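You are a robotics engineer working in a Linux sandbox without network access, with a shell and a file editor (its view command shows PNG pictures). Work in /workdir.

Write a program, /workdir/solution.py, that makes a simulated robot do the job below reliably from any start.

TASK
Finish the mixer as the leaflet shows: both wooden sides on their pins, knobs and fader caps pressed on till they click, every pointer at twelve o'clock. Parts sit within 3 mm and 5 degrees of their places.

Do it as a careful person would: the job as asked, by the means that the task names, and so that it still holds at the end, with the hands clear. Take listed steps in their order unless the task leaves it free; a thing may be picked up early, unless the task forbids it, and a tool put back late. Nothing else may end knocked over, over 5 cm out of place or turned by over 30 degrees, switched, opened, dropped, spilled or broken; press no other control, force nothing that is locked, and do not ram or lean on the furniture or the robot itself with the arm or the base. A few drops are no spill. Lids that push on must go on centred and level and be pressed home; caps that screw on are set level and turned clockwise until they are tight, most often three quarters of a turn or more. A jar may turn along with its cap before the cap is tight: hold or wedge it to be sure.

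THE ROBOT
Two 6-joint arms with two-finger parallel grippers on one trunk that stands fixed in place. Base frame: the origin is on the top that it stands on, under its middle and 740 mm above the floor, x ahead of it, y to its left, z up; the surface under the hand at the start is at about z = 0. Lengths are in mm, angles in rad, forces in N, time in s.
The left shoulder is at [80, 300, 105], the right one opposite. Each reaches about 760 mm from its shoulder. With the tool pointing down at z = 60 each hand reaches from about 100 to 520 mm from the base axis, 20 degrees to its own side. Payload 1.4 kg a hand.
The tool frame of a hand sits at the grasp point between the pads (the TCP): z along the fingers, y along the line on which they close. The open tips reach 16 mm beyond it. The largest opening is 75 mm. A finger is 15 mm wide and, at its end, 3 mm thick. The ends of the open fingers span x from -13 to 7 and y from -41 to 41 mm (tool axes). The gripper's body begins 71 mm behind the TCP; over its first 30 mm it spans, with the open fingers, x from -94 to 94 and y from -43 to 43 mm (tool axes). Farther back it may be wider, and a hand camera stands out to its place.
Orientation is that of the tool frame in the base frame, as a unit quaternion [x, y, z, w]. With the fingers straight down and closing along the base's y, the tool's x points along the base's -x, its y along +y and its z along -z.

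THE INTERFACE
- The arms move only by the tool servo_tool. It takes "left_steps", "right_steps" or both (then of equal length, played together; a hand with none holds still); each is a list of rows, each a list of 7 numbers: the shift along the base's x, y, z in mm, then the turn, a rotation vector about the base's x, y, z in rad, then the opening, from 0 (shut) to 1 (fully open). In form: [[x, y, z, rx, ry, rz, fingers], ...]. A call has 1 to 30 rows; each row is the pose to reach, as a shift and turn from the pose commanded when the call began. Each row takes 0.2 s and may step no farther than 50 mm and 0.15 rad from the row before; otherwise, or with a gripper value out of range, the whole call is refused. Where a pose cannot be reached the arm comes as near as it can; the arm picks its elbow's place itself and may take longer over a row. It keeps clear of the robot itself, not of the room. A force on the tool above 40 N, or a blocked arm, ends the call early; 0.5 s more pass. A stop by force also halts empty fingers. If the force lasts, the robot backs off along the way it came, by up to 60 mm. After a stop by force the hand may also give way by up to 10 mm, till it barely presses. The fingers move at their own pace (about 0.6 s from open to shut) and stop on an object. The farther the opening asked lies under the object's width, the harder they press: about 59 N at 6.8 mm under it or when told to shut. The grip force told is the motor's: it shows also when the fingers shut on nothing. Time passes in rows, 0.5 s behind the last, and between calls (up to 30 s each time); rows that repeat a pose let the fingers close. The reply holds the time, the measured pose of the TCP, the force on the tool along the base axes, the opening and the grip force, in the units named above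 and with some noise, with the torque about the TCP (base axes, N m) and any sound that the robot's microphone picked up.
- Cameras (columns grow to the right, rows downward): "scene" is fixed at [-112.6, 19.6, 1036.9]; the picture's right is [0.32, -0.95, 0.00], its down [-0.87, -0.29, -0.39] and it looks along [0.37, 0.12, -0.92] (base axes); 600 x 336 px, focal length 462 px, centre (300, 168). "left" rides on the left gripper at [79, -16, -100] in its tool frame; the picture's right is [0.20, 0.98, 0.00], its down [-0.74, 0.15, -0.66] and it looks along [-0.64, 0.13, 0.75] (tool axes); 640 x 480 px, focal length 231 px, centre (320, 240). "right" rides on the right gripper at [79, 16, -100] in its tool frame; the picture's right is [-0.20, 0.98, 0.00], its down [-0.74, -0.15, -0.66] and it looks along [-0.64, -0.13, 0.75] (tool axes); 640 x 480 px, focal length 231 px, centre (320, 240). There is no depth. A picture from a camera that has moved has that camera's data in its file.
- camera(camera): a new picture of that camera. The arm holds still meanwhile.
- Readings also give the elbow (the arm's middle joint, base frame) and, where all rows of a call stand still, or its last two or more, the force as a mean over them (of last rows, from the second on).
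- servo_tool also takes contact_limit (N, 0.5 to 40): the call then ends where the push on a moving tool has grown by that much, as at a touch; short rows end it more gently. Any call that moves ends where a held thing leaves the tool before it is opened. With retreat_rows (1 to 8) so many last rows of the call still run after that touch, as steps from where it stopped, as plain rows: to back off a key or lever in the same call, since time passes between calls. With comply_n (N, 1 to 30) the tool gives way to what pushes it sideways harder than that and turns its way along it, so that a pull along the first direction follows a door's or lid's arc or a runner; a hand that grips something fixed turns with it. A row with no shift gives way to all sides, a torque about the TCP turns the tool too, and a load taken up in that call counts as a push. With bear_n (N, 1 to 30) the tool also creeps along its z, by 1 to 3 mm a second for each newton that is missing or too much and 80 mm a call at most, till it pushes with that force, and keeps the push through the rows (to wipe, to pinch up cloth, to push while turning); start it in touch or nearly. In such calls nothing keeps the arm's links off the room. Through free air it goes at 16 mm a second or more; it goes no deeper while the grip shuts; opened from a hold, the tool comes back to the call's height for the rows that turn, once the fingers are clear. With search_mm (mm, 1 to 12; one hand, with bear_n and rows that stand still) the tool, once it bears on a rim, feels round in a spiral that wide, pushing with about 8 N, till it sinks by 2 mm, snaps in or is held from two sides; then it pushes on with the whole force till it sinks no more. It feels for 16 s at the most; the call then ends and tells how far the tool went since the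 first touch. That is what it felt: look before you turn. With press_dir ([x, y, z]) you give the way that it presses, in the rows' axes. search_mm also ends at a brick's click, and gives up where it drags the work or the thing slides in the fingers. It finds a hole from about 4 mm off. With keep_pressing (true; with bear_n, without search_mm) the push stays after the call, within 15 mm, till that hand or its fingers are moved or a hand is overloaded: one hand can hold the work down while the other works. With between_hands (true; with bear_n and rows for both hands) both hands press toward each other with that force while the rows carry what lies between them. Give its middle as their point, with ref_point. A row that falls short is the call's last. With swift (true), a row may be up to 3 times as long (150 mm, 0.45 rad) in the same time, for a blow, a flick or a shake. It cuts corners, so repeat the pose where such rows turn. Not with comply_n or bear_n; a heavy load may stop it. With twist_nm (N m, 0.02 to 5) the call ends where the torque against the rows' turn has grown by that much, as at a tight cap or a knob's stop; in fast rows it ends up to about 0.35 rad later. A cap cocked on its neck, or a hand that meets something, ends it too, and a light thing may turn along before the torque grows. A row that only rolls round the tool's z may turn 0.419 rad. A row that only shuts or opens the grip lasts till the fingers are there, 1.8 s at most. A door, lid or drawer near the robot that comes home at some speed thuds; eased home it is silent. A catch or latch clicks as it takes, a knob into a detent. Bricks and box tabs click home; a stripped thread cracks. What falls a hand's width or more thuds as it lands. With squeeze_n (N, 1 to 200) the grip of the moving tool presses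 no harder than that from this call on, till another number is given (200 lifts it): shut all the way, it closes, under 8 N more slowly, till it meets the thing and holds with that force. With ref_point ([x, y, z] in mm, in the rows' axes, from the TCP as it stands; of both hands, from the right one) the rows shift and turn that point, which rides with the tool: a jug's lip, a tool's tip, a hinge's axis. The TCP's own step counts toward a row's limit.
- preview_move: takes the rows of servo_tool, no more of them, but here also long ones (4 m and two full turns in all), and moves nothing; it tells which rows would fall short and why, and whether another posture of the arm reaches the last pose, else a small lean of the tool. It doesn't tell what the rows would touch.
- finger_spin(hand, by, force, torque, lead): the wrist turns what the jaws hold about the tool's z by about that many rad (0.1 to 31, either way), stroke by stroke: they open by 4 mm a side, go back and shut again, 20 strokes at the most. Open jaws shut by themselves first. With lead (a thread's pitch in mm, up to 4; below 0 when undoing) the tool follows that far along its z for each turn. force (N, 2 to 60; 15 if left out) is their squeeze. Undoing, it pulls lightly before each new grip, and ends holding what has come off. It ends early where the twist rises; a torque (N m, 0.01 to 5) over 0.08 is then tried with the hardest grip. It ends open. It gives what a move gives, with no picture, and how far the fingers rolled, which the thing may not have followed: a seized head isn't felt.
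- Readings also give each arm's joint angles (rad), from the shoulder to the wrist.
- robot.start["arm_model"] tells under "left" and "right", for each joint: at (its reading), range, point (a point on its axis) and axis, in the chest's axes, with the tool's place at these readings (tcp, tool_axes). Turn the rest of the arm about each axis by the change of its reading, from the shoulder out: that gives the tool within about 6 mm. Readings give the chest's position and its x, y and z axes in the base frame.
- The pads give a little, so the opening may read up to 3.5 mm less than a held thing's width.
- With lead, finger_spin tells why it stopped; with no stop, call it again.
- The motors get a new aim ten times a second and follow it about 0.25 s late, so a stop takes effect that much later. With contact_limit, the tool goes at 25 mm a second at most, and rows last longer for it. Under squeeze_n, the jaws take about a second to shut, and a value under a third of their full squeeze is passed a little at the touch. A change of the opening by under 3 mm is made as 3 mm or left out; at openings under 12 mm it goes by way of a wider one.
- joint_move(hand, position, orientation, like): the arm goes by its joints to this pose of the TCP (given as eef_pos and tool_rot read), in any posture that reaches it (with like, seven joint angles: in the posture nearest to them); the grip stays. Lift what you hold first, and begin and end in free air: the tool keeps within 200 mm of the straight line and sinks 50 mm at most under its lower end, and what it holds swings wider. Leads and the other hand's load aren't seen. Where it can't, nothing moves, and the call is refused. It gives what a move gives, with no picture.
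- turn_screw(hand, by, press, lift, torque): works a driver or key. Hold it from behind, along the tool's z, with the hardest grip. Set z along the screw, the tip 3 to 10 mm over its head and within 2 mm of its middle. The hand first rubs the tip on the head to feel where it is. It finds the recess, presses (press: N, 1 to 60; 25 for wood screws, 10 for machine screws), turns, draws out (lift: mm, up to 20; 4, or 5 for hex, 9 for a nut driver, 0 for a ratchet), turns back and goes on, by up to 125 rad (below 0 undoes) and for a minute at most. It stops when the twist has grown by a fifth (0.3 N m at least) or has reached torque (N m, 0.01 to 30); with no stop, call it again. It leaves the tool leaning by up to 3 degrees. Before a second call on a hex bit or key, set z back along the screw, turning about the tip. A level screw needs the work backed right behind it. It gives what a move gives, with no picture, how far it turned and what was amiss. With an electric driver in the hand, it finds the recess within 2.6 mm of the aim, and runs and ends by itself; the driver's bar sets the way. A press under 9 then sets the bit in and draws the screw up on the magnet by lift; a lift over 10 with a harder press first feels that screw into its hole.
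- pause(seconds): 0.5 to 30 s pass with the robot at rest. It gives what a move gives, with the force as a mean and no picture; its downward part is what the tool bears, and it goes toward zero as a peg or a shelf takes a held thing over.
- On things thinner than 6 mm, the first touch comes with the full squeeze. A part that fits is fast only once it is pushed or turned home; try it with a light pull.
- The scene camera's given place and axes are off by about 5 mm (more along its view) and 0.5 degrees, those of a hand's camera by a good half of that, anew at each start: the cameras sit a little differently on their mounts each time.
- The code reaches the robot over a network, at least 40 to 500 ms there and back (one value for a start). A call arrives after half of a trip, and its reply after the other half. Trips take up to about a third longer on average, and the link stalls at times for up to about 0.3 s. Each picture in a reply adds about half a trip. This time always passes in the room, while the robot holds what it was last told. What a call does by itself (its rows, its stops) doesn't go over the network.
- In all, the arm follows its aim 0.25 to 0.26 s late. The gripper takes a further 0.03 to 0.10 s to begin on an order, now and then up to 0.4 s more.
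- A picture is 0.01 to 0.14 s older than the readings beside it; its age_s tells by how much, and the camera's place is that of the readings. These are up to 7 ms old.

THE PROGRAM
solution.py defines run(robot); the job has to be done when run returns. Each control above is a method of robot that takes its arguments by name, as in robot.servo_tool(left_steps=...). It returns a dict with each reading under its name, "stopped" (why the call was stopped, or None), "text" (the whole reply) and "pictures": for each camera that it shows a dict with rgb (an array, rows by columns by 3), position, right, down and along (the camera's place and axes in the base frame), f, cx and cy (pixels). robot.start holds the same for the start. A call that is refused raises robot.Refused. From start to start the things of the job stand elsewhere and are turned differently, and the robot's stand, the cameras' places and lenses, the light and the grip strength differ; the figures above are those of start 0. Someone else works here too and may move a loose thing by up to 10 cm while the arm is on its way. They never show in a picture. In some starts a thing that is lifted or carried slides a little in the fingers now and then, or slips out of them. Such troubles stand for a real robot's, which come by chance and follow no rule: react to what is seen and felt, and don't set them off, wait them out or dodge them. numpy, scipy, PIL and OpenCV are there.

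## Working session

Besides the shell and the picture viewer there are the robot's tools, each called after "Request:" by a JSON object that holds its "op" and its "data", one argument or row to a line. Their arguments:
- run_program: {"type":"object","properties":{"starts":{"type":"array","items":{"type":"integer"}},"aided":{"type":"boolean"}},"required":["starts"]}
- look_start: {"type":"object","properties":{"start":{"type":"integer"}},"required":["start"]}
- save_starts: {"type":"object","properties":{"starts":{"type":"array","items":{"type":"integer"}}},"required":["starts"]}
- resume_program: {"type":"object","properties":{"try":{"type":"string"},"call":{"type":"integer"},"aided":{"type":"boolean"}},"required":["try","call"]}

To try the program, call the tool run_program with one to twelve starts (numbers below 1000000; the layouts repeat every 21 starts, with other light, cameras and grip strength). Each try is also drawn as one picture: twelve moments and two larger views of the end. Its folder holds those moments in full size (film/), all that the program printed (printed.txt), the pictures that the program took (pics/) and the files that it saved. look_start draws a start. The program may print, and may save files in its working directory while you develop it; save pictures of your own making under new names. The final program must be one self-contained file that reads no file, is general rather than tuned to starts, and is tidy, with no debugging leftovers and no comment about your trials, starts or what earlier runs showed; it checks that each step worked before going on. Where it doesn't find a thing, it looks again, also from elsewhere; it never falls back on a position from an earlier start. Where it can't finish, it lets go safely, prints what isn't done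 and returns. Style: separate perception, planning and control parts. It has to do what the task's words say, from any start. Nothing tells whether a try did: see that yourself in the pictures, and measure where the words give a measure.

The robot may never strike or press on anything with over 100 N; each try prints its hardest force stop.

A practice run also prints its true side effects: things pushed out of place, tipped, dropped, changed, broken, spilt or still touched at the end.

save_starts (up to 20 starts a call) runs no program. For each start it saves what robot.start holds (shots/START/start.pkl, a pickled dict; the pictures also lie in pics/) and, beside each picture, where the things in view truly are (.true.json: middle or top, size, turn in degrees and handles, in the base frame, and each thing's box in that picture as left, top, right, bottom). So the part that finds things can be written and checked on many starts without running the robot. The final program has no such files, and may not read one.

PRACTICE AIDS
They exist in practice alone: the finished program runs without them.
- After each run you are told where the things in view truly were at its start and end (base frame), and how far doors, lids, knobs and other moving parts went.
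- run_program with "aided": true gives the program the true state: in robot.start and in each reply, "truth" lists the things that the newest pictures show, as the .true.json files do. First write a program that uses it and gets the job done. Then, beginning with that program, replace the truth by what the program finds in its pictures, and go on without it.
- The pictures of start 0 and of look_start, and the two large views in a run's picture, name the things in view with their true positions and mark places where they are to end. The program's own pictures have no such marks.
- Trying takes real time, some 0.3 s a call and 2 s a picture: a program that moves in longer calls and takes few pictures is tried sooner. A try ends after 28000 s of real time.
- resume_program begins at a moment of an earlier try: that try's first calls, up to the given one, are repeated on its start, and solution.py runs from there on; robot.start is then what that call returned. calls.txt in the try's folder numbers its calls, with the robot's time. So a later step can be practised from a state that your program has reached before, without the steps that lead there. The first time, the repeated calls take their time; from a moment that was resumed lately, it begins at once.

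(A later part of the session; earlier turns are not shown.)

```bash
cd /workdir; sed -n 295,360p src/d_percep.py; cat src/e_plan.py
```

```text
                if match > (0.72 if kind is SIDE_PANEL else 0.62):
                    pose = pose @ turn(Z, pointer_turn(view, kind, pose)) if kind.form == "knob" else pose
                    hull = view.silhouette(apply(pose, kind.corners))
                    hidden = max(1 - fill_of(hull, layers)[2] / cv2.contourArea(hull), 0)
                    found.append(Part(kind, pose, match, distances[i] * (1 + 2 * hidden) / match))
    found.sort(key=lambda part: -part.support)
    return [part for i, part in enumerate(found) if not any(map(part.overlaps, found[:i]))]


# ---- The exact pose of one part ---------------------------------------------

SPAN, FAINT, FULL = 1, 5, 15


def ink(view, kind):
    """An image in which the part's pointer or line is bright."""
    rgb = view.rgb.astype(np.float32)
    return rgb.min(2) if kind.colour in ("red", "blue") else -rgb.max(2)


def marking(kind):
    """Points along a knob's pointer or a cap's line, and the direction across it."""
    if kind.form == "knob":
        return lattice([0], np.linspace(1, kind.half[Y] - 2.4, 8), [kind.height + 0.08]), np.array([1.0, 0, 0])
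    return lattice(np.linspace(-4, 4, 8), [0], [kind.height]), np.array([0, 1.0, 0])


def pointer_turn(view, kind, pose):
    """How far a knob's pointer is turned from the pose's y axis, roughly."""
    angles = rad(np.arange(-180, 180, 4))
    rays = apply(pose @ turn(Z, angles), marking(kind)[0][1:-1])
    strength = sample(ink(view, kind), view.project(rays)).mean(1)
    return angles[ndimage.gaussian_filter1d(strength, 2, mode="wrap").argmax()]


def outline(view, kind, pose):
    """Points of the part on its silhouette, and the outward direction in the picture at each."""
    pixels = view.project(apply(pose, kind.corners))
    first = cv2.convexHull(pixels.astype(np.float32), returnPoints=False)[:, 0]
    second = np.roll(first, -1)
    along = pixels[second] - pixels[first]
    ends = np.r_[0, np.cumsum(norm(along))]
    steps = np.arange(0.75, ends[-1], max(1.5, ends[-1] / 600))
    edge = np.searchsorted(ends, steps) - 1
    share = ((steps - ends[edge]) / norm(along)[edge])[:, None]
    normals = along[edge, ::-1] * [1, -1] / norm(along)[edge, None]
    normals *= np.sign(((pixels[first[edge]] - pixels.mean(0)) * normals).sum(1))[:, None]
    return kind.corners[first[edge]] * (1 - share) + kind.corners[second[edge]] * share, normals


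def edge_offsets(image, pixels, normals, reach):
    """How far along each normal the strongest nearby edge lies, and its strength."""
    offsets = np.arange(-reach - 1, reach + 1.01, 0.5)
    profiles = sample(image, pixels[:, None] + offsets[:, None] * normals[:, None])
    profiles = ndimage.uniform_filter1d(profiles, SPAN, axis=0)
    slopes, offsets = norm(profiles[:, 2:] - profiles[:, :-2]), offsets[1:-1]
    peak = np.clip((slopes * np.exp(-(offsets / reach) ** 2 / 2)).argmax(1), 1, len(offsets) - 2)
    before, top, after = np.take_along_axis(slopes, peak[:, None] + [-1, 0, 1], 1).T
    return offsets[peak] + 0.25 * np.clip((before - after) / np.minimum(before - 2 * top + after, -1e-6), -2, 2), top


def line_offsets(view, kind, pose):
    """Points of the pointer or line, with normals, how far off it shows and its contrast."""
    points, across = marking(kind)
    offsets = np.linspace(-2.4, 2.4, 25)
    pixels = view.project(apply(pose, points[:, None] + offsets[:, None] * across).reshape(len(points), -1, 3))


# =============================================================================
# Planning
# =============================================================================

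LOOK_HEIGHT = 25.0          # of the hand over its grasp, for the last look at a part
LINE_UP_HEIGHT = 23.0       # of a held part over the faceplate, for the look that aims it
CARRY_HEIGHT = 105.0        # of a carried part over the table
SIDE_GRIP = 15.0            # how far the fingertips reach down over a side
RELAY_COST = 10.0
HIGH_RING = rad(np.linspace(90, -90, 7)), 290, 300, rad(30), 0      # swings, radius, height, pitch and roll of a sweep
LOW_RING = rad(np.linspace(-90, 90, 6)), 200, 165, rad(8), 0
NEAR_RING = rad(np.linspace(60, -60, 3)), 200, 165, rad(8), rad(-90)
NO_LOAD = np.zeros((0, 3))


def ring_posture(swing, radius, z, pitch):
    """Joint angles that put the hand straight out from its base."""
    return inverse(turn(Z, swing) @ shift(radius, 0, z - arm_base(1)[Z, 3]) @ tool_attitude(0, pitch))


def sweep_postures(side, swings, radius, z, pitch, roll):
    return ring_posture(side * swings, radius, z, pitch) + [0, 0, 0, 0, 0, side * roll]


def parked(side):
    return ring_posture(1.2 * side, 220, 230, rad(25))


def tucked(q):
    """The same swing and roll, with the hand drawn in and up."""
    return np.r_[ring_posture(q[0], 235, 190, rad(18))[:5], q[5]]


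@dataclass
class Grasps:
    """Ways to hold a kind of part: the tool's pose in the part's frame, the opening to take it with, and costs."""
    poses: np.ndarray
    openings: np.ndarray
    carry_costs: np.ndarray
    fit_costs: np.ndarray


def grasps_of(kind):
    """Knobs and caps are held with the fingertips level with their undersides, sides by their top edge.

    To fit a part the grasp has to be square, and a side's near end has to be in the camera's view.
    The other grasps will do to move a part.
    """
    pitches, spares = rad([0, -12, 12, -24, 24, 34, 44]), [18, 11]
    if kind is SIDE_PANEL:
        options, tips = lattice(rad([90, 270]), pitches, spares, [-25, 25, -55, 55, -80, 80]), kind.height - SIDE_GRIP
    else:
        options, tips = lattice(rad(np.arange(0, 360, 15)), pitches, spares, [0]), 0
    heading, pitch, spare, offset = options.T
    attitude = tool_attitude(0, pitch)
    lowest = apply(attitude, finger_corners(0, 1).reshape(-1, 3))[..., Z].min(-1)
    pads = apply(attitude, [[0, 0, 9]])[:, 0, X]
    widths = np.ptp(apply(turn(Z, -heading), kind.corners)[..., Y], axis=-1).round()
    askew = (abs(np.sin(2 * heading)) > 0.1) & (kind.form == "cap")
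    carry_costs = (pitch / rad(24)) ** 2 + (offset / 50) ** 2 + (widths > widths.min() + 2) + 3 * askew + 2 * (spare < 18)
    fit_costs = np.where(askew | (offset > 0) | (offset < -30), np.inf, (np.maximum(pitch, 0) / rad(10)) ** 2)
    poses = turn(Z, heading) @ shift(offset - pads, 0, tips - lowest) @ attitude
    return Grasps(poses, widths + spare, carry_costs, fit_costs)


GRASPS = {kind: grasps_of(kind) for kind in STEPS}


@dataclass
class Move:
    """One arm takes a part to its slot, or else to a free place on the table from which it can get there."""
    side: int
    part: Part
    choice: int                 # which of the grasps
    cost: float
    slot: Slot
    flip: float = 0.0           # the part's turn on the slot; symmetric parts go on either way round
    place: np.ndarray = None

    def __post_init__(self):
        self.kind = self.part.kind
        self.grasp, self.opening = GRASPS[self.kind].poses[self.choice], GRASPS[self.kind].openings[self.choice]


def count_in_view(eye, tools, points, farthest):
    """For each tool pose, how many of the points the camera sees well and past the fingers."""
    rays = apply(invert(tools), points) - eye[:3, 3]
    directions = rays @ eye[:3, :3]
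    framed = (abs(directions[..., :2]) < directions[..., 2:] * [1.3, 0.98]).all(-1)
    at_fingers = eye[:3, 3] + rays * (eye[X, 3] - FINGER_FRONT) / np.maximum(-rays[..., :1], 1e-3)
    hidden = (at_fingers[..., Z] < 30) & (abs(at_fingers[..., Y]) < 14 + 0.45 * abs(FINGERTIP - at_fingers[..., Z]))
    return (framed & ~hidden & (norm(rays) < farthest)).sum(-1)


class Planner:
    """Chooses arms, grasps and paths. Costs grow as the hand nears a thing or a joint nears its limit."""

    def __init__(self, scene):
        self.scene, self.calibration = scene, scene.calibration
        self.sides = []
        self.setbacks = []      # (side, tool pose) where something went wrong

    @contextmanager
    def attempt(self, side, tool):
        """If the steps within fail, later plans shun this tool pose."""
        try:
            yield
        except Fault:
            self.setbacks.append((side, tool))
            raise

    # ---- Single poses and paths ----

    def clearance(self, side, q, opening, load=NO_LOAD, **options):
        """For each posture, the arm's gap to the nearest thing. The load is given as points in the tool frame."""
        points = np.concatenate([apply(forward(q), np.vstack([hand_points(opening, side), load])), wrist_points(q)], -2)
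        points = apply(arm_base(side), points)
        true_points = apply(self.calibration.tool(side, q) @ invert(arm_base(side) @ forward(q)), points)
        own = np.minimum(body_clearance(points), pole_clearance(side, q))
        return np.minimum(self.scene.clearance(true_points, **options), own / 2 + 5)

    def costs(self, side, tools, openings, lift, **options):
        """The cost of working at each tool pose and lifting straight up from it."""
        q = self.calibration.joints(side, tools)
        margins = np.minimum(joint_margin(q), joint_margin(self.calibration.joints(side, shift(z=lift) @ tools)))
        gaps, possible = np.zeros(len(tools)), margins > 0.04
        for opening in np.unique(openings[possible]):
            chosen = possible & (openings == opening)
            gaps[chosen] = self.clearance(side, q[chosen], opening, **options)
            chosen &= gaps <= 0
            if chosen.any():
                possible[chosen] = self.clearance(side, q[chosen], opening, leeway=8, **options) > 0
        costs = (np.maximum(0.15 - margins, 0) / 0.06) ** 2 + (np.maximum(10 - gaps, 0) / 3) ** 2
        for setback in (tool for arm, tool in self.setbacks if arm == side):
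            difference = to_twist(invert(setback) @ tools)
            angles = norm(difference[:, :3])
            costs += (norm(difference[:, 3:]) < 18) * (2 + 5 * (angles < 0.35) + 30 * (angles < 0.1))
        return np.where(possible, costs + 15 * (gaps <= 0), np.inf)

    def above(self, side, tool, rise, opening, load=NO_LOAD, watched=NO_LOAD):
        """Joint angles that far over a tool pose, leaning and shifted as little as reach, room and the view allow."""
        out = tool[:2, 3] - arm_base(side)[:2, 3]
        radial = turn(Z, np.arctan2(out[Y], out[X]))
        lean, outward = lattice(rad(np.arange(-12, 41, 4)), [0, 20, 45, -15, -30, -50, -80, -120]).T
        moves = radial @ shift(outward, 0, rise) @ turn(Y, -lean) @ invert(radial)
        q = self.calibration.joints(side, shift(*tool[:3, 3]) @ moves @ shift(*-tool[:3, 3]) @ tool)
        q = np.clip(q[np.isfinite(q).all(-1)], JOINT_LOW + 0.05, JOINT_HIGH - 0.05)
        tools = self.calibration.tool(side, q)
        errors = to_twist(invert(shift(z=rise) @ tool) @ tools)
        too_low = np.maximum(tool[Z, 3] + rise - tools[:, Z, 3], 0)
        return q[np.argmin(10 * norm(errors[:, :3]) + norm(errors[:, 3:]) / 10 + too_low / 2
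                           + np.maximum(12 - self.clearance(side, q, opening, load), 0)
                           - count_in_view(self.calibration.eye(side), tools, watched, 340))]

    def lookout(self, move):
        """Joint angles well back from a move's grasp, from where its part is in view."""
        tool = move.part.pose @ move.grasp
        watched = apply(move.part.pose, lattice([-1, 0, 1], [-1, 0, 1], [1]) * (move.kind.half + [15, 15, 0]))
        return self.above(move.side, shift(*-100 * tool[:2, Z]) @ tool, CARRY_HEIGHT, move.opening, watched=watched)

    def climb(self, side, tool, rise, opening, load):
        """Joint waypoints from just over a tool pose up to that far over it."""
        first = self.calibration.joints(side, shift(z=LOOK_HEIGHT) @ tool)
        return [first if joint_margin(first) > 0 else self.above(side, tool, LOOK_HEIGHT, opening, load),
                *(self.above(side, tool, step, opening, load) for step in np.arange(rise, 50, -40)[::-1])]

    def route(self, side, start, goal, opening, load):
        """Joint waypoints to the goal: straight if that is clear, else by way of tucked postures."""
        routes, ends = [], np.array([start, goal])
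        rolled = np.c_[ends[:, :5], ends[::-1, 5]]
        for vias in ([], [tucked(goal)], [tucked(start)], [tucked(start), tucked(goal)], [rolled[0]], [rolled[1]],
                     [tucked(start), tucked(rolled[1])], [tucked(rolled[0]), tucked(goal)]):
            stops = [start, *vias, goal]
            q = np.vstack([np.linspace(a, b, 2 + int(norm((b - a) * [22, 20, 16, 12, 10, 6])))[1:]
                           for a, b in zip(stops, stops[1:])])
            lowest = apply(self.calibration.tool(side, q), np.vstack([hand_points(opening, side), load]))[..., Z].min(-1)
            gaps = np.minimum(self.clearance(side, q, opening, load), lowest - 20)
            routes.append((np.exp(-gaps[gaps < 22] / 5).sum() + 0.2 * len(vias), stops[1:]))
            if routes[-1][0] < 0.3:
                break
        return min(routes, key=lambda route: route[0])[1]

    def calibration_postures(self, side, count=7):
        """Postures that differ as much as possible and show the faceplate from near by."""
        middle = self.calibration.face()[:3, 3]
        out = middle - arm_base(side)[:3, 3]
        options = lattice(rad([-80, -40, 0, 40, 80]), rad([0, 15, 30, 50]), [180, 230], [-50, 0, 50], [-50, 0, 50])
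        tools = tool_attitude(np.arctan2(out[Y], out[X]) + options[:, 0], options[:, 1])
        cameras = tools @ camera_mount(side)
        sight = cameras[:, :3, :3] @ [0, -0.485, 0.875]
        tools[:, :3, 3] = middle + options[:, [3, 4, 2]] * [1, 1, 0] - options[:, 2:3] * sight - cameras[:, :3, 3]
        q = self.calibration.joints(side, tools)
        hands = apply(tools, hand_points(0, side))
        usable = (joint_margin(q) > 0.1) & (hands[..., X].max(-1) < middle[X] + 100) & (hands[..., Z].min(-1) > 100)
        usable[usable] = self.clearance(side, q[usable], 0) > 15 if usable.any() else False
        options, q = options[usable], q[usable]
        if len(q) < count:
            return []
        chosen = [np.argmin(abs(options) @ [100, 100, 1, 0.7, 0.7])]
        while len(chosen) < count:
            chosen.append(np.argmax(norm((q[:, None] - q[chosen]) * [2, 1, 1, 1, 1, 0.5]).min(1)))
        return [q[chosen[0]], *sorted(q[chosen[1:]], key=lambda posture: posture[5])]

    # ---- Whole moves ----

    def pick_costs(self, side, part, poses=None, chosen=slice(None)):
        """The cost of each grasp on a part where it stands, or at each of other poses."""
        grasps = GRASPS[part.kind]
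        tools = (part.pose if poses is None else poses[:, None]) @ grasps.poses[chosen]
        openings = np.broadcast_to(grasps.openings[chosen], tools.shape[:-2])
        sight_line = np.outer([0.5, 0.75], camera_mount(side)[:3, 3]) - [0, 0, 8]
        costs = self.costs(side, tools.reshape(-1, 4, 4), openings.ravel(), LOOK_HEIGHT, load=sight_line, ignore=part)
        return costs.reshape(openings.shape) + grasps.carry_costs[chosen]

    def fit_costs(self, side, slot):
        """The cost of fitting a part with each grasp, and the flip that goes with it."""
        kind, grasps = slot.kind, GRASPS[slot.kind]
        flips, costs = np.arange(0, 6, kind.period), []
        openings = np.minimum(grasps.openings, grasps.openings.min() + 10)
        for flip in flips:
            tools = shift(slot.x, slot.y, kind.seat) @ turn(Z, flip) @ grasps.poses
            lift = LINE_UP_HEIGHT - kind.seat
            marks = count_in_view(self.calibration.eye(side), shift(z=lift) @ tools, MARKS, 240)
            costs.append(self.costs(side, self.calibration.face() @ tools, openings, lift, fitting=True)
                         + grasps.fit_costs + (np.maximum(70 - marks, 0) / 20) ** 2)
        return np.min(costs, 0), flips[np.argmin(costs, 0)]

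    def free_place(self, part, putting, taking=None):
        """A clear place near the mixer to stand a part on, with its cost.

        Putting and taking each give a side and a cost for each grasp; the grasp to put it with is returned too.
        """
        kind, face = part.kind, self.calibration.face()
        spots = lattice(np.arange(100, 460, 20), np.arange(-700, 700, 20), [0])
        spots = spots[self.scene.clearance(spots[:, None], ignore=part) > 38]
        for side, _ in filter(None, (putting, taking)):
            spots = spots[norm(spots - arm_base(side)[:3, 3]) < 490]
        spots = spots[np.argsort(norm(spots - face[:3, 3]))[:75:3]]
        poses = (shift(*spots.T)[:, None] @ turn(Z, rad(np.arange(0, 360, 30)))).reshape(-1, 4, 4)
        body = lattice([-1, 1], np.linspace(-1, 1, 11), [0.3, 2]) * kind.half
        poses = poses[self.scene.clearance(apply(poses, body), ignore=part) > 22]
        if not len(poses):
            return np.inf, None, None
        total, grasps = norm(poses[:, :3, 3] - face[:3, 3]) / 100, []
        for side, costs in filter(None, (putting, taking)):
            chosen = np.argsort(costs)[:3]
            table = self.pick_costs(side, part, poses, chosen) + costs[chosen]
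            total = total + table.min(1)
            grasps.append(chosen[table.argmin(1)])
        return total.min(), poses[total.argmin()], grasps[0][total.argmin()]

    def place_to_rest(self, move):
        """Where to stand a part that is held for this move; at worst where it came from."""
        costs = np.where(np.arange(len(GRASPS[move.kind].poses)) == move.choice, 0, np.inf)
        cost, place, _ = self.free_place(move.part, (move.side, costs))
        return place if cost < np.inf else move.part.pose

    def next_move(self, parts, slots, busy_side):
        """The move to make first, in the cheapest way of bringing these parts to these slots; or None."""
        picks = np.array([[self.pick_costs(side, part) for side in self.sides] for part in parts])
        fits, flips = np.moveaxis([[self.fit_costs(side, slot) for side in self.sides] for slot in slots], 2, 0)
        picks += 0.5 * (np.array(self.sides) != busy_side)[:, None]
        direct = picks[:, None] + fits
        relayed = picks.min((1, 2))[:, None] + fits.min((1, 2)) + RELAY_COST
        best = np.minimum(direct.min((2, 3)), relayed)
        for i, j in sorted(zip(*linear_sum_assignment(np.minimum(best, 1e3))), key=lambda pair: best[pair]):
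            arm, grasp = np.unravel_index(direct[i, j].argmin(), picks[i].shape)
            moves = [Move(self.sides[arm], parts[i], grasp, direct[i, j, arm, grasp], slots[j], flips[j, arm, grasp])]
            if relayed[i, j] < moves[0].cost:
                giver, taker = picks[i].min(1).argmin(), fits[j].min(1).argmin()
                cost, place, grasp = self.free_place(parts[i], (self.sides[giver], picks[i, giver]),
                                                     (self.sides[taker], fits[j, taker]))
                if place is not None:
                    moves.append(Move(self.sides[giver], parts[i], grasp, cost + RELAY_COST, slots[j], place=place))
            move = min(moves, key=lambda move: move.cost)
            if move.cost < np.inf:
                return move
        return None
```

```bash
cd /workdir; cat src/f_control.py src/g_job.py
```

```text
# =============================================================================
# Control
# =============================================================================

class Arm:
    """One arm: its latest readings, and the pose from which its next move is counted."""

    ROW_SHIFT, ROW_TURN, ROWS_PER_CALL = 46.0, 0.14, 22
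    FRICTION_BAND = np.array([7, 13, -11, 8, -9, 8]) * 1e-3

    def __init__(self, robot, name, calibration):
        self.robot, self.name, self.side, self.calibration = robot, name, SIDES[name], calibration
        self.clicked = False        # set when a part is heard to click home
        self._read(robot.start)
        self.aim, self.grip = forward(self.q), FULL_OPENING

    def _read(self, reply):
        a = reply[f"{self.name}_joint angles"]
        tool = forward([-self.side * a[0], a[1], a[3], a[4], self.side * (a[5] - np.pi / 2), self.side * a[6]])
        tool[:3, 3] = np.array(reply[f"{self.name}_eef_pos"]) - arm_base(self.side)[:3, 3]
        self.q = inverse(tool)
        self.opening = reply[f"{self.name}_opening"]
        self.clicked |= "snap" in (reply.get("heard") or "")
        self.reply = reply  #DBG

    @property
    def tool(self):
        return self.calibration.tool(self.side, self.q)

    def joints(self, tool, heights=0.0):
        return self.calibration.joints(self.side, shift(z=heights) @ tool)

    def _poses(self, waypoints):
        """Tool poses through the waypoints, by straight lines in joint space, one for each row."""
        if joint_margin(waypoints).min() < -0.02:
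            raise Fault("a pose is out of reach")
        last, poses = inverse(self.aim), []
        for q in np.clip(waypoints, JOINT_LOW + 0.01, JOINT_HIGH - 0.01):
            for count in itertools.count(1):
                line = forward(np.linspace(last, q, count + 1))
                steps = to_twist(invert(line[:-1]) @ line[1:])
                if norm(steps[:, :3]).max() < self.ROW_TURN and norm(steps[:, 3:]).max() < self.ROW_SHIFT:
                    break
            last = q
            poses += list(line[1:])
        return np.array(poses)

    def _rows(self, poses):
        turns = Rotation.from_matrix(poses[:, :3, :3] @ self.aim[:3, :3].T).as_rotvec()
        rows = np.c_[poses[:, :3, 3] - self.aim[:3, 3], turns, np.full(len(poses), self.grip / FULL_OPENING)]
        return {f"{self.name}_steps": rows.tolist()}

    def can_reach(self, waypoints):
        """Whether the robot itself agrees to go there, and to shake at the last two waypoints."""
        shaken = self._shaken(np.repeat(waypoints[-2:], 2, 0), np.array([3, 3, 1.5, 1.5]))
        rows = self._rows(self._poses(np.vstack([waypoints[:-1], shaken]))[-self.ROWS_PER_CALL:])
        return self.robot.preview_move(**rows)["text"].startswith("every row is in reach")

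    def move(self, waypoints, grip=None):
        """Run through joint waypoints."""
        self.grip = self.grip if grip is None else min(grip, FULL_OPENING)
        poses = self._poses(np.atleast_2d(waypoints))
        for chunk in np.split(poses, range(len(poses) - self.ROWS_PER_CALL, 0, -self.ROWS_PER_CALL)[::-1]):
            try:
                reply = self.robot.servo_tool(**self._rows(chunk))
            except self.robot.Refused as refusal:
                raise Fault(str(refusal))
            self._read(reply)
            self.aim = chunk[-1]
            if reply.get("heard") or reply["stopped"]: log("  heard", reply.get("heard"), "stopped", reply["stopped"])  #DBG
            if reply["stopped"] or "out of reach" in reply["text"]:
                log("  text", self.q.round(2).tolist(), self.opening, remarks(reply))  #DBG
                self.aim = forward(self.q)
                raise Fault(reply["stopped"] or "the arm fell short")

        self.move([inverse(self.aim)] * 2, opening)

    def _shaken(self, path, strengths):
        """A joint path with a to-and-fro on top that keeps the joints from sticking."""
        if joint_margin(path).min() < 0:
            raise Fault("a pose is out of reach")
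        shaken = path + ((-1.0) ** np.arange(len(strengths)) * strengths)[:, None] * self.FRICTION_BAND
        return np.vstack([np.clip(shaken, JOINT_LOW, JOINT_HIGH), path[-1]])

    def settle(self, waypoints, grip=None):
        """Move through free air; a fading shake then brings the joints to the middle of their friction and play."""
        waypoints = np.atleast_2d(waypoints)
        self.move(np.vstack([waypoints, self._shaken(waypoints[-1:], np.linspace(3, 0.5, 12))]), grip)
        self.aim = forward(self.q)

    def lower(self, tool, heights):
        """Shake the tool down through these heights over a pose. Returns the height that it got to."""
        strengths = np.r_[2.2, 1.8, np.full(len(heights), 1.3)][:len(heights)]
        self.move(self._shaken(self.joints(tool, np.r_[heights, [heights[-1]] * 3]), np.r_[strengths, 1.2, 0.9, 0.6]))
        return self.tool[Z, 3] - tool[Z, 3]

    def touch_down(self, tool):
        """Lower the tool toward a pose until it rests on something. Returns at what height over the pose."""
        for heights in ([21, 17, 13, 9, 6, 3, 0, -2, -4], [-6, -8], [-10, -13], [-16, -20]):
            height = self.lower(tool, heights)
            if height > heights[-1] + 2:
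                return height
        raise Fault("the table was not felt")

    def _pushing(self, tool, point, force):
        """The joint aims with which a point of the tool frame pushes straight down at this pose.

        The joints are soft, so each is aimed past its place by as much as its share of the push bends it.
        """
        q = self.joints(tool, -2.0)
        return np.clip(q + gravity_torques(q, [(6, point, force)]) / JOINT_STIFFNESS, JOINT_LOW, JOINT_HIGH)

    def peck(self, tool, point, start):
        """Come down on a pose from a height over it and bear on it lightly. Returns where the point is from there."""
        down = self.joints(tool, np.r_[np.arange(start, 4.5, -2), 4:-3:-1])
        path = np.vstack([down, *(self._pushing(tool, point, force) for force in (1.2, 2.4, 3.5, 3.5, 3.5, 3.5))])
        self.move(self._shaken(path, np.r_[2.2, 1.8, np.full(len(path) - 5, 1.3), 1.2, 0.9, 0.6]))
        return (apply(self.tool, [point]) - apply(tool, [point]))[0]

    def press(self, tool, point, force):
        """Push straight down with a point of the tool frame, then ease off."""
        pushing = self._pushing(tool, point, force)
        self.move(np.vstack([np.linspace(inverse(self.aim), pushing, 9)[1:], pushing]))
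        log("  press", force, self.clicked, tw(invert(tool) @ self.tool), self.reply[self.name + "_wrist_force"])  #DBG
        self.move(np.linspace(pushing, 0.9 * self.q + 0.1 * pushing, 6)[1:])
        log("  eased", tw(invert(tool) @ self.tool))  #DBG

    def look(self):
        picture = self.robot.camera(camera=self.name)["pictures"][self.name]
        return View(picture, self.side, self.q, self.opening, self.calibration)


# =============================================================================
# The job
# =============================================================================

NUDGES = np.vstack([np.zeros((2, 2)), ring(1.5, 0, 6)[[0, 3, 1, 4, 2, 5], :2]])
PRESS_FORCES = (14, 20, 27)
MOST_ASKEW = rad(5)


class Job:
    """Surveys the table, then brings the parts to their slots in the leaflet's order."""

    def __init__(self, robot):
        self.calibration = Calibration()
        self.scene = Scene(self.calibration)
        self.planner = Planner(self.scene)
        self.arms = {side: Arm(robot, name, self.calibration) for name, side in SIDES.items()}
        self.arm = self.arms[SIDES["left"]]
        self.hold = None
        self.face_views = []        # (view, the faceplate's pose in its camera's frame)

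    # ---- Getting about ----

    @property
    def load(self):
        return self.hold.points if self.hold else NO_LOAD

    def route(self, goal, opening=None):
        return self.planner.route(self.arm.side, self.arm.q, goal, opening or self.arm.opening, self.load)

    def climb(self, tool):
        """Waypoints from just over a tool pose up to where the hand and its load can travel."""
        rise = CARRY_HEIGHT - (apply(tool, self.load)[:, Z].min() if self.hold else tool[Z, 3] - FINGERTIP)
        return self.planner.climb(self.arm.side, tool, max(rise, 51), self.arm.opening, self.load)

    def park(self):
        self.arm.move(self.route(parked(self.arm.side)))

    def use(self, side):
        if side != self.arm.side:
            self.park()
            self.arm = self.arms[side]

    def view_from(self, q):
        self.arm.settle(self.route(q), grip=0)
        return self.arm.look()

    # ---- Looking ----

    def survey(self):
        """Find the mixer, calibrate the arms on it, and map the parts and the clutter."""
        for arm in self.arms.values():
            arm.move([ring_posture(arm.q[0], *HIGH_RING[1:4]), parked(arm.side)], grip=0)
        high, low, near = {}, {}, {}
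        for side, arm in self.arms.items():
            for views, sweep in ((high, HIGH_RING), (low, LOW_RING), (near, NEAR_RING)):
                views[side] = []
                for q in sweep_postures(side, *sweep):
                    arm.settle(q)
                    views[side].append(arm.look())
            arm.move(parked(side))
        mixer = find_mixer(sum([*low.values(), *high.values()], []))
        if mixer is None:
            raise Fault("the mixer was not found")
        self.calibration.set_mixer(mixer)
        log("mixer", mixer[:2, 3], np.degrees(yaw_of(mixer)))  #DBG
        self.planner.sides = [side for side in self.arms if self.calibrate(side)]
        if not self.planner.sides:
            raise Fault("no arm could be calibrated")
        sweeps = [views[side] for side in self.planner.sides for views in (high, low)]
        others = sum(near.values(), []) + [view for view, _ in self.face_views]
        views = sum(sweeps, []) + [view for view in others if view.side in self.planner.sides]
        for view in views:
            view.locate(self.calibration)
        self.scene.tints = {side: table_tint(low[side]) for side in self.planner.sides}
        for view in views:
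            self.scene.note_parts(view)
        pairs = [pair for sweep in sweeps for pair in zip(sweep, sweep[1:])]
        self.scene.map_clutter(np.vstack([stereo_points(*pair) for pair in pairs]), views)
        log("sides", self.planner.sides, "parts", [len(self.scene.candidates(k)) for k in STEPS], len(self.scene.parts))  #DBG

    def calibrate(self, side):
        """Look at the faceplate from many postures. True if enough of the views showed it."""
        fixes = 0
        scores = []  #DBG
        for q in self.planner.calibration_postures(side):
            self.use(side)
            view, face = self.view_from(q), self.calibration.face()
            fix = track_face(view, face)
            if fix.score < 60 or not fixes:
                fix = better_fix(fix, search_face(view, face, 60, rad(np.arange(-10, 11, 2)), rad(np.linspace(-5, 5, 5))))
            scores.append(round(fix.score))  #DBG
            if fix.score > 25:
                self.face_views.append((view, self.calibration.note_face(side, view.q, fix.pose, fix.covariance)))
                fixes += 1
        log("calibrated", side, scores)  #DBG
        return fixes >= 4

    def read_face(self, view):
        """The faceplate's pose in the base frame as this view has it; the mixer may have been moved."""
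        face = self.calibration.face()
        fix = better_fix(track_face(view, face), search_face(view, face, 130, rad(np.arange(-45, 46, 3)), [0]))
        offset = invert(face) @ view.pose @ fix.pose
        log("  face", round(fix.score), tw(offset))  #DBG
        if fix.score < 18:
            raise Fault("the faceplate was not recognised")
        if norm(offset[:2, 3]) > 6 or abs(yaw_of(offset)) > rad(2.5):
            self.calibration.set_mixer(face @ offset)
        seen = self.calibration.note_face(view.side, view.q, fix.pose, fix.covariance)
        view.locate(self.calibration)
        return view.pose @ seen

    def sight(self, part):
        """Bring a loose part up to date from a new view. Returns how its pose has changed."""
        view, expected = self.arm.look(), part.pose
        pose = None
        if part in self.scene.note_parts(view, part):
            pose = recognise(view, part.kind, part.pose, 0.2 if part.kind is SIDE_PANEL else 0.4)
        if pose is None:
            pose = recognise(view, part.kind, expected)
        if pose is None:
            self.scene.doubt(part)
            raise Fault("it is not where it was seen")
        period = part.kind.period
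        part.pose = pose @ turn(Z, np.round(yaw_of(invert(pose) @ expected) / period) * period)
        return invert(expected) @ part.pose

    def look_around(self, kind):
        """Search the table until enough parts of a kind are known."""
        for sweep in (LOW_RING, NEAR_RING, None, HIGH_RING):
            for side in sorted(self.planner.sides, key=lambda side: side != self.arm.side):
                self.use(side)
                for q in sweep_postures(side, *sweep) if sweep else self.planner.calibration_postures(side):
                    self.scene.note_parts(self.view_from(q))
                    if len(self.scene.candidates(kind, SURE)) == len(self.scene.open_slots(kind)):
                        return

    def find_levers(self, kind):
        for slot in self.scene.open_slots(kind):
            slot.y = find_lever([(view, view.pose @ seen) for view, seen in self.face_views], slot.x)
        log("levers", [round(slot.y, 1) for slot in self.scene.open_slots(kind)])  #DBG

    # ---- Taking a part ----

    def inspect(self, move):
        """Look at the move's part from above, and plan the move again on what that shows."""
        self.use(move.side)
        with self.planner.attempt(move.side, move.part.pose @ move.grasp):
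            self.arm.settle(self.route(self.planner.lookout(move), move.opening), move.opening)
            change = self.sight(move.part)
        log("  hover", tw(change))  #DBG
        return self.planner.next_move([move.part], [move.slot], move.side)

    def approach(self, move):
        """Bring the open fingers just over the part, and find its exact pose from there."""
        arm, planned = self.arm, move.part.pose @ move.grasp
        descent = self.climb(planned)[::-1]
        with self.planner.attempt(move.side, planned):
            arm.move(self.route(descent[0], move.opening), move.opening)
            if not arm.can_reach(np.array([*descent, arm.joints(planned, -4)])):
                raise Fault("the robot's body is in the way")
            arm.settle(descent)
            change = self.sight(move.part)
        log("  close", 1, tw(change))  #DBG
        if norm(change[:2, 3] * [1, 0.3 if move.kind is SIDE_PANEL else 1]) > 8 or abs(yaw_of(change)) > rad(20):
            raise Fault("it has moved")

    def grip(self, move, part_pose):
        """Close the fingers on a part. They centre it; the other ways it stays as it stood."""
        arm, kind = self.arm, move.kind
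        error = to_twist(invert(part_pose) @ arm.tool @ invert(move.grasp)) * [1, 0, 0, 0, 1, 1] * (kind is SIDE_PANEL)
        arm.set_grip(0)
        log("  grip", arm.opening)  #DBG
        if not 2 * kind.half[X] - 4 < arm.opening < np.ptp(apply(invert(move.grasp), kind.corners)[:, Y]) + 2.5:
            arm.set_grip(move.opening)
            raise Fault("it was not gripped")
        self.hold = Hold(move, self.calibration, invert(from_twist(error) @ move.grasp))

    def pick(self, move):
        arm, part, kind = self.arm, move.part, move.kind
        self.approach(move)
        tool = part.pose @ move.grasp
        with self.planner.attempt(move.side, tool):
            if self.planner.pick_costs(move.side, part)[move.choice] == np.inf:
                raise Fault("there is no room for the fingers")
            height = arm.lower(tool, np.linspace(22, 0, 8)) if kind is SIDE_PANEL else arm.touch_down(tool)
            log("  down", tw(invert(tool) @ arm.tool), "h", round(height, 1))  #DBG
            if height > 7:
                raise Fault("the fingers landed on something")
            if kind is not SIDE_PANEL:
                self.calibration.note_touch(arm.side, arm.q, invert(move.grasp)[:3, 3], 0, 1.5)
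            self.grip(move, part.pose)
        self.scene.parts = [other for other in self.scene.parts if other is not part]
        arm.move(self.climb(tool))

    def release(self, opening):
        self.arm.set_grip(opening)
        self.hold = None

    def put_down(self, place):
        move, arm = self.hold.move, self.arm
        tool = place @ move.grasp
        descent = self.climb(tool)[::-1]
        with self.planner.attempt(move.side, tool):
            arm.settle(self.route(descent[0]) + descent)
            height = arm.touch_down(tool)
            log("  put down", place[:2, 3], round(height, 1))  #DBG
            if height > 11:
                raise Fault("the place to put it down is not free")
        self.release(move.opening)
        self.scene.parts.append(Part(move.kind, place, 4.0, 300.0))
        arm.move(self.climb(tool))

    # ---- Fitting a part ----

    def line_up(self, place):
        """Hover with the part over a place on the faceplate. Returns the tool pose that would put it there."""
        tool = self.calibration.face() @ place @ invert(self.hold.in_tool)
        for _ in range(3):
            self.arm.settle(self.arm.joints(tool, LINE_UP_HEIGHT))
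            view = self.arm.look()
            face = self.read_face(view)
            self.hold.follow(view)
            tool = face @ place @ invert(self.hold.in_tool)
            error = to_twist(invert(shift(z=LINE_UP_HEIGHT) @ tool) @ self.arm.tool)
            log("  lined up", tw(from_twist(error)))  #DBG
            if norm(error[3:]) < 4.5 and norm(error[:3]) < rad(3):
                return tool
        raise Fault("it could not be lined up")

    def engage(self, place):
        """Start the part on its pins, shaft or lever. Returns the tool pose at which it will be home.

        Where it lands beside them, it pecks round the place, each time allowing for how far the arm was off.
        """
        arm, kind = self.arm, self.hold.kind
        for spread in (1.0, 1.5, 1.0):
            tool, start = self.line_up(place), LINE_UP_HEIGHT - 2
            if kind is SIDE_PANEL:
                start, outward = -12, self.calibration.face()[:3, X] * 2 * np.sign(place[X, 3])
                if arm.lower(shift(*outward) @ tool, np.linspace(19, start, 9)) > start + 5:
                    log("  caught on the edge")  #DBG
                    continue
            entry, drift = kind.entry, np.zeros(2)
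            for nudge in spread * NUDGES:
                aim = shift(*nudge - drift, entry) @ tool
                landed = arm.peck(aim, self.hold.in_tool[:3, 3], start - entry)
                log("  engage", nudge, round(landed[Z], 1), drift, landed[:2] - drift)  #DBG
                if landed[Z] < -4:
                    return shift(*nudge - drift + landed[:2], kind.seat) @ tool
                if landed[Z] > 10:
                    raise Fault("something is in its way")
                if kind is not SIDE_PANEL and abs(landed[Z]) > 2.5:
                    self.hold.deepen(landed[Z])
                    break
                entry += max(landed[Z], 0)
                start, drift = entry + 7, np.clip(0.4 * drift + 0.6 * landed[:2], -3, 3)
        raise Fault("it would not go on")

    def click_home(self, seated):
        """Push the held knob or cap onto its seat, harder each time, until it clicks; then let go."""
        arm, move, point = self.arm, self.hold.move, self.hold.in_tool[:3, 3]
        for force in PRESS_FORCES:
            arm.press(seated, point, force)
            if arm.clicked:
                move.slot.filled = True
                self.calibration.note_touch(arm.side, arm.q, point, FACE_HEIGHT + move.kind.seat, 0.6)
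                return self.release(arm.opening + 10)
        raise Fault("it would not click")

    def slide_home(self, seated):
        """Let the held side down as far as the fingers can go, then press on its top until that is at its height."""
        arm, move = self.arm, self.hold.move
        top = seated @ self.hold.in_tool @ shift(z=SIDE_GRIP) @ move.grasp
        arm.lower(seated, np.linspace(13, 5, 5))
        log("  lowered", tw(invert(seated) @ arm.tool))  #DBG
        move.slot.filled = True
        self.release(arm.opening + 10)
        arm.move(arm.joints(top, [0, 10, 20]))
        arm.set_grip(0)
        arm.lower(top, np.linspace(17, -2, 8))
        for force in PRESS_FORCES:
            arm.press(top, [0, 0, FINGERTIP], force)
            log("  top", round(arm.tool[Z, 3] - top[Z, 3], 1))  #DBG
            if arm.tool[Z, 3] < top[Z, 3] + 3:
                return
        move.slot.flaw = "stands proud"

    def check(self, move, place, seated):
        """Look at how a fitted part sits."""
        arm = self.arm
        arm.settle(arm.joints(seated, np.linspace(arm.tool[Z, 3] - seated[Z, 3], 32, 4)[1:]))
        view = arm.look()
        face = self.read_face(view)
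        self.face_views.append((view, invert(view.pose) @ face))
        home = face @ place @ shift(z=move.kind.seat)
        pose, share = fit_standing(view, move.kind, home)
        log("  check", round(share, 2), tw(invert(home) @ pose))  #DBG
        if abs(yaw_of(invert(home) @ pose)) > MOST_ASKEW:
            move.slot.flaw = "sits askew"

    def fit(self, move):
        """Put the held part on its slot, push it home and check it."""
        arm, slot, kind = self.arm, move.slot, move.kind
        place = shift(slot.x, slot.y) @ turn(Z, move.flip)
        if not self.hold.measure(arm.look()):
            raise Fault("it was not seen in the fingers")
        arm.move(self.route(self.climb(self.calibration.face() @ place @ shift(z=kind.seat) @ move.grasp)[-1]))
        arm.clicked = False
        seated = self.engage(place)
        if kind is SIDE_PANEL:
            self.slide_home(seated)
        else:
            self.click_home(seated)
        self.check(move, place, seated)
        arm.move(self.climb(seated)[1:])

    # ---- The leaflet's steps ----

    def recover(self):
        """Get the hand empty and up in free air."""
        arm = self.arm
        for _ in range(4):
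            if self.hold and arm.opening < 2 * self.hold.kind.half[X] - 5:
                log("  lost it", arm.tool[:3, 3].round())  #DBG
                self.hold = None
                arm.look()  #DBG
            try:
                if arm.tool[Z, 3] < 110:
                    arm.move(self.climb(arm.tool))
                if self.hold:
                    self.put_down(self.planner.place_to_rest(self.hold.move))
                return
            except Fault as fault:
                print(f"While backing off: {fault}")
        if self.hold:
            raise Fault("the part in the hand could not be put down")

    def complete(self, kind):
        """Fill the slots of one kind of part."""
        if kind.form == "cap":
            self.find_levers(kind)
        searches = 0
        for _ in range(4 * len(kind.places) + 8):
            parts, slots = self.scene.candidates(kind, 0 if searches else SURE), self.scene.open_slots(kind)
            if not slots:
                return
            try:
                move = self.planner.next_move(parts, slots, self.arm.side) if parts else None
                if move is None:
                    if searches == 2:
                        return
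                    searches += 1
                    log("looking around for", kind.name)  #DBG
                    self.look_around(kind)
                    continue
                log(kind.name, describe(move), self.arm.reply["clock"])  #DBG
                move = self.inspect(move)
                if move and move.side == self.arm.side:
                    log("  ->", describe(move))  #DBG
                    self.pick(move)
                    if move.place is None:
                        self.fit(move)
                    else:
                        self.put_down(move.place)
            except Fault as fault:
                print(f"{kind.name}: {fault}")
                self.recover()


def run(robot):
    job = Job(robot)
    start_log(job, robot)  #DBG
    try:
        job.survey()
        for kind in STEPS:
            job.complete(kind)
        job.park()
    except Fault as fault:
        print(f"Stopped: {fault}")
    finally: end_log(job)  #DBG
    faults = [f"a {slot.kind.name} {slot.flaw or 'is not fitted'}" for slot in job.scene.slots if slot.flaw or not slot.filled]
    print("Not done: " + "; ".join(faults) if faults else "The mixer is finished.")
```

```bash
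cd /workdir; dev/build.sh; cat dev/base.py dev/log.py dev/sub.py dev/brief.py; cat tmp/r1.py; cat tmp/d5.py; ls runs | tail -30; df -h /workdir | tail -1
```

```text
1834 solution.py
import glob
for _f in sorted(glob.glob('/workdir/src/[a-f]*_*.py')): exec(compile(open(_f).read(),_f,'exec'))
import pickle,time,sys
log=lambda *a:None
tw=lambda p:(to_twist(p)*[57.3,57.3,57.3,1,1,1]).round(1)+0
np.set_printoptions(precision=2,suppress=True,linewidth=170)
from PIL import Image
def load(run):
    views,truth,st,cov=pickle.load(open(f'/workdir/runs/{run}/survey.pkl','rb')); cal=Calibration(); cal.state,cal.covariance=st,cov
    out=[]
    for tag,p,side,q,op in views:
        v=View(p,side,q,op,cal); v.tag=tag; out.append(v)
    return out,truth,cal
def grid(ims,cols,out='/workdir/tmp/a.png',s=1):
    ims=[np.asarray(i) for i in ims]; ims=[np.dstack([i]*3) if i.ndim==2 else i for i in ims]
    h=max(i.shape[0] for i in ims); w=max(i.shape[1] for i in ims)
    ims=[np.pad(i,((0,h-i.shape[0]),(0,w-i.shape[1]),(0,0))) for i in ims]; ims+=[0*ims[0]]*(-len(ims)%cols)
    im=np.vstack([np.hstack(ims[i:i+cols]) for i in range(0,len(ims),cols)]).astype(np.uint8)
    if s!=1: im=cv2.resize(im,None,fx=s,fy=s,interpolation=cv2.INTER_AREA if s<1 else cv2.INTER_CUBIC)
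    Image.fromarray(im).save(out)
class Rec:
    def __init__(s,run):
        s.run=run; d=pickle.load(open(f'/workdir/runs/{run}/rec.pkl','rb')); s.d=d; s.rec={r['call']:r for r in d['rec']}; s.tints=d['tints']
        for r,f in zip(d['rec'],sorted(glob.glob(f'/workdir/runs/{run}/pics/*.png'),key=lambda f:int(f.split('/')[-1].split('_')[0]))[3:]): r['file']=f
    def get(s,call):
        r=s.rec[call]; cal=Calibration(); cal.state=r['state']; cal.covariance=s.d['cov'].copy()
        rgb=np.array(Image.open(r['file']).convert('RGB'))
        v=View(dict(rgb=rgb,f=r['f'],cx=r['centre'][0],cy=r['centre'][1]),r['side'],r['q'],r['opening'],cal); v.call=call
        sc=Scene(cal); sc.tints=s.tints; sc.parts=[Part(STEPS[k],p,su,do) for k,p,su,do in r['parts']]
        for sl,(f,y) in zip(sc.slots,r['filled']): sl.filled,sl.y=f,y
        v.hold=None if r['hold'] is None else (STEPS[r['hold'][0]],r['hold'][1])
        return v,sc
def draw(v,items=(),box=None,s=1,text=None):
    im=cv2.resize(v.rgb,None,fx=s,fy=s,interpolation=cv2.INTER_CUBIC)
    for k,p,c in items:
        cv2.polylines(im,[np.int32((v.silhouette(apply(p,k.corners))*s-.5)*8)],True,c,1,cv2.LINE_AA,3)
        if k.form!='side': cv2.polylines(im,[np.int32((v.project(apply(p,marking(k)[0][[0,-1]]))*s-.5)*8)],False,c,1,cv2.LINE_AA,3)
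    if box is not None:
        x,y,r=[int(b*s) for b in box]; im=np.pad(im,((r,r),(r,r),(0,0)))[max(y,0):max(y,0)+2*r,max(x,0):max(x,0)+2*r].copy()
    cv2.putText(im,str(text or v.call),(3,14),0,.5,(255,255,0)); return im


import pickle,traceback
np.set_printoptions(precision=1,suppress=True,linewidth=170)
LOG=[]; REC=[]; PICS=[0]
def log(*a):
    t=" ".join(str(x) for x in a); LOG.append(f"{PICS[0]:03d} {t}")
def tw(p): return (to_twist(p)*[57.3,57.3,57.3,1,1,1]).round(1)+0
def describe(m): return f"{'L' if m.side>0 else 'R'} at {m.part.pose[:2,3].round()} pitch {np.degrees(np.arcsin(-m.grasp[Z,X])):.0f} open {m.opening:.0f} cost {m.cost:.1f} slot {m.slot.x:.0f} {'RELAY' if m.place is not None else ''}"
def start_log(job,robot):
    global print
    pr=print
    def print(*a): log("!!",*a); pr(*a)
    def counted(f):
        def g(**k):
            PICS[0]+=1; return f(**k)
        return g
    class R:
        Refused=robot.Refused; start=robot.start
        servo_tool=staticmethod(counted(robot.servo_tool)); camera=staticmethod(counted(robot.camera)); preview_move=staticmethod(counted(robot.preview_move))
    for a in job.arms.values(): a.robot=R
    look=Arm.look
    def rec(self):
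        v=look(self); h=job.hold
        REC.append(dict(call=PICS[0],side=v.side,q=v.q,opening=v.opening,f=v.focal,centre=v.centre,state=job.calibration.state.copy(),hold=None if h is None else (STEPS.index(h.kind),h.in_camera.copy()),
                        parts=[(STEPS.index(p.kind),p.pose,p.support,p.doubt) for p in job.scene.parts],filled=[(s.filled,s.y) for s in job.scene.slots]))
        return v
    Arm.look=rec
def end_log(job):
    log("end",job.arm.reply["clock"],traceback.format_exc()[-1500:])
    open("log.txt","w").write("\n".join(LOG)+"\n")
    pickle.dump(dict(rec=REC,tints=job.scene.tints,cov=job.calibration.covariance,clutter=np.packbits(job.scene.clutter==0),sides=job.planner.sides),open("rec.pkl","wb"))
def remarks(reply): return " | ".join(l for l in reply["text"].split("\n") if not l.startswith(("left_","right_","clock","chest")))[:300]
def sub(f,*pairs):
    f='/workdir/src/'+f; s=open(f).read()
    for a,b in pairs:
        assert s.count(a)==1,(f,a,s.count(a))
        s=s.replace(a,b)
    open(f,'w').write(s)
import sys,re,glob
def brief(f):
    out=[]; cur=''
    for l in open(f):
        l=re.sub(' +',' ',l.strip()).replace('[ ','[').replace(' ]',']'); n,_,t=l.partition(' '); w=t.split(' ')
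        v=[float(x) for x in re.findall(r'-?\d+\.?\d*',t[t.rfind('['):])] if '[' in t else []
        if ' at [' in t and w[0]!='->': out.append(cur); cur=f'{n} {w[0]}'; last=t; continue
        if w[0]=='->': cur+=' '+re.sub(r'at |open |cost |slot |\.(?=[ \]])','',t[3:]).replace('pitch ','p')
        elif w[0]=='hover': cur+=f' hov{v[2:5]}' if abs(v[2])>12 or max(map(abs,v[3:5]))>5 else ''
        elif w[0]=='close': cur+=f' close{v[2:]}' if abs(v[2])>10 or max(map(abs,v[3:]))>3.5 else ''
        elif w[0]=='down': cur+=f' h{w[-1]}'
        elif w[0] in('grip','recognise','lowered'): pass
        elif w[0]=='hold':
            sh=[float(x) for x in re.findall(r'\d+\.?\d*',t[:t.index(']')])]
            cur+=f' hold{sh}{v}' if max(sh)<.45 or max(map(abs,v[:3]))>2.5 or max(map(abs,v[3:]))>1.8 else ''
        elif w[0]=='face': cur+=f' face{w[1]}{v}' if int(w[1])<50 or max(map(abs,v[3:]))>2.5 else ''
        elif w[0]=='lined': cur+=f' lined{v}' if max(map(abs,v[3:]))>3 else ''
        elif w[0]=='engage': cur+=' e'+t[t.index(']')+2:].split(' ')[0]
        elif w[0]=='heard': cur+='' if t=='heard snap stopped None' else ' <'+t+'>'
        elif w[0]=='top': cur+=' top'+w[1]
        elif w[0]=='press': cur+=f' P{w[1]}'+('' if w[2]=='True' else 'x')
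        elif w[0]=='eased': cur+=(f' tilt{(v[0]**2+v[1]**2)**.5:.1f}' if v[0]**2+v[1]**2>1 else '')+f' d{v[3]},{v[4]},{v[5]}'
        elif w[0]=='check': cur+=f' chk{w[1]} {v[2]}° {v[3]} {v[4]}'+(f' z{v[5]}' if v[5] else '')
        elif w[0] in('mixer','calibrated','sides','levers','end','looking'): out.append(cur); cur=n+' '+t
        else: cur+=' | '+t[:230]
    return "\n".join(o for o in out+[cur] if o)
def dull(l):
    m=re.fullmatch(r'\d+ \w+( hov\[.*?\])? [LR] \[.*?\] p-?\d+ \d+ [\d.]+ -?\d+ h(-?[\d.]+)( e\S+){1,2} P14x? d\S+ chk([\d.]+) (\S+)° (\S+) (\S+)',l)
    return l.split()[1] in('mixer','levers','calibrated') or bool(m) and abs(float(m[2]))<2.5 and abs(float(m[5]))<2.6
ALL='-a' in sys.argv
for a in [a for a in sys.argv[1:] if a!='-a']:
    for f in sorted(glob.glob(f'/workdir/runs/{a}/log.txt')): print('==',f.split('/')[3]); print('\n'.join(l for l in brief(f).split('\n') if ALL or not dull(l)))
exec(open('/workdir/dev/base.py').read())
def setup(run,call):
    R=Rec(run); call=max(k for k in R.rec if k<=call); v,sc=R.get(call)
    solid=np.unpackbits(R.d['clutter']).reshape(sc.CELLS)>0; sc.clutter=ndimage.distance_transform_edt(~solid)*sc.CELL
    pl=Planner(sc); pl.sides=R.d['sides']; return R,v,sc,pl
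def top(sc,paths=()):
    h=(sc.clutter==0).sum(2)*8; im=cv2.applyColorMap(np.clip(h*255/280,0,255).astype(np.uint8).T[::-1],cv2.COLORMAP_TURBO)[...,::-1]; im=cv2.resize(im,None,fx=5,fy=5,interpolation=cv2.INTER_NEAREST)
    px=lambda p:(((np.array(p)[...,:2]-sc.CORNER[:2])/8*5)*[1,-1]+[0,1200]).astype(np.int32)
    cv2.polylines(im,[px(apply(sc.calibration.face(),rectangle(*PLATE_HALF,0)))],True,(255,255,255))
    for p in sc.loose(): cv2.polylines(im,[px(apply(p.pose,rectangle(*p.kind.half[:2],0)))],True,(255,255,0))
    for s in (1,-1): cv2.circle(im,tuple(map(int,px([60,300*s]))),30,(255,255,255))
    for P in paths: cv2.polylines(im,[px(P)],False,(255,0,255))
    return im[150:1050]
exec(open('/workdir/dev/base.py').read())
S=[s for s in pickle.load(open('tmp/sights.pkl','rb')) if s[2]==0 and s[0][:3]>='023' and not(s[0]=='023_start43' and 190<s[1])]
Rs={}; pairs=[]
for a,b in zip(S,S[1:]):
    if a[5]=='hover' and b[5]!='hover' and a[0]==b[0] and b[1]-a[1]<6:
        R=Rs.setdefault(a[0],None) or Rec(a[0]); Rs[a[0]]=R
        h=[c for c in R.rec if b[1]<c<b[1]+6 and R.rec[c]['hold']]
        pairs.append((a[0],b[1],R.get(a[1])[0],R.get(b[1])[0],b[3],R.get(h[0])[0] if h else None))
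old=outline
def both(view,kind,pose):
    top=Kind('walnut','side',np.vstack([rectangle(8-INS,95-INS,54-INS)]),[],0,0)
    return tuple(np.r_[a,b] for a,b in zip(old(view,kind,pose),old(view,top,pose)))
def toponly(view,kind,pose): return old(view,Kind('walnut','side',np.vstack([rectangle(8-INS,95-INS,54-INS)]),[],0,0),pose)
for outline,INS,SPAN,FAINT,FULL in ((old,0,1,5,15),(old,0,5,3,10),(both,.5,5,3,10),(toponly,.5,5,3,10),(toponly,.75,3,3.5,12)):
    A=[]
    for run,c,hv,cv,p,iv in pairs:
        a=recognise(hv,SIDE_PANEL,p,0.1); b=recognise(cv,SIDE_PANEL,p,0.1); d=tw(invert(a)@b); r=[c,d[2],d[3],d[4],fit_standing(hv,SIDE_PANEL,a)[1],fit_standing(cv,SIDE_PANEL,b)[1]]
        if iv: q=iv.pose@iv.hold[1]; r+=[fit_part(iv,SIDE_PANEL,q,q,[0.003,0.003,0.02,1.5,4,0.01],True)[1],fit_standing(cv,SIDE_PANEL,b@shift(25,0))[1]]
        else: r+=[1,0]
        A.append(r)
    A=np.array(A); print(outline.__name__,SPAN,len(A),'mean',A[:,1:4].mean(0),'std',A[:,1:4].std(0),'worst dy',np.sort(abs(A[:,3]))[-4:]); print('   hover',np.sort(A[:,4])[:4],'close',np.sort(A[:,5])[:4],'hand',np.sort(A[:,6])[:5],'neg',np.sort(A[:,7])[-4:])
019_start5
019_start9
020_start43
020_start58
021_start0
021_start13
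021_start43
021_start5
021_start58
021_start9
022_start0
022_start13
022_start43
022_start58
023_start43
023_start58
024_start44
024_start45
024_start46
024_start48
024_start49
024_start50
024_start52
024_start53
024_start54
024_start56
024_start57
024_start59
025_start56
026_start56
/dev/vda        252G  4.6G   77G   6% /
```

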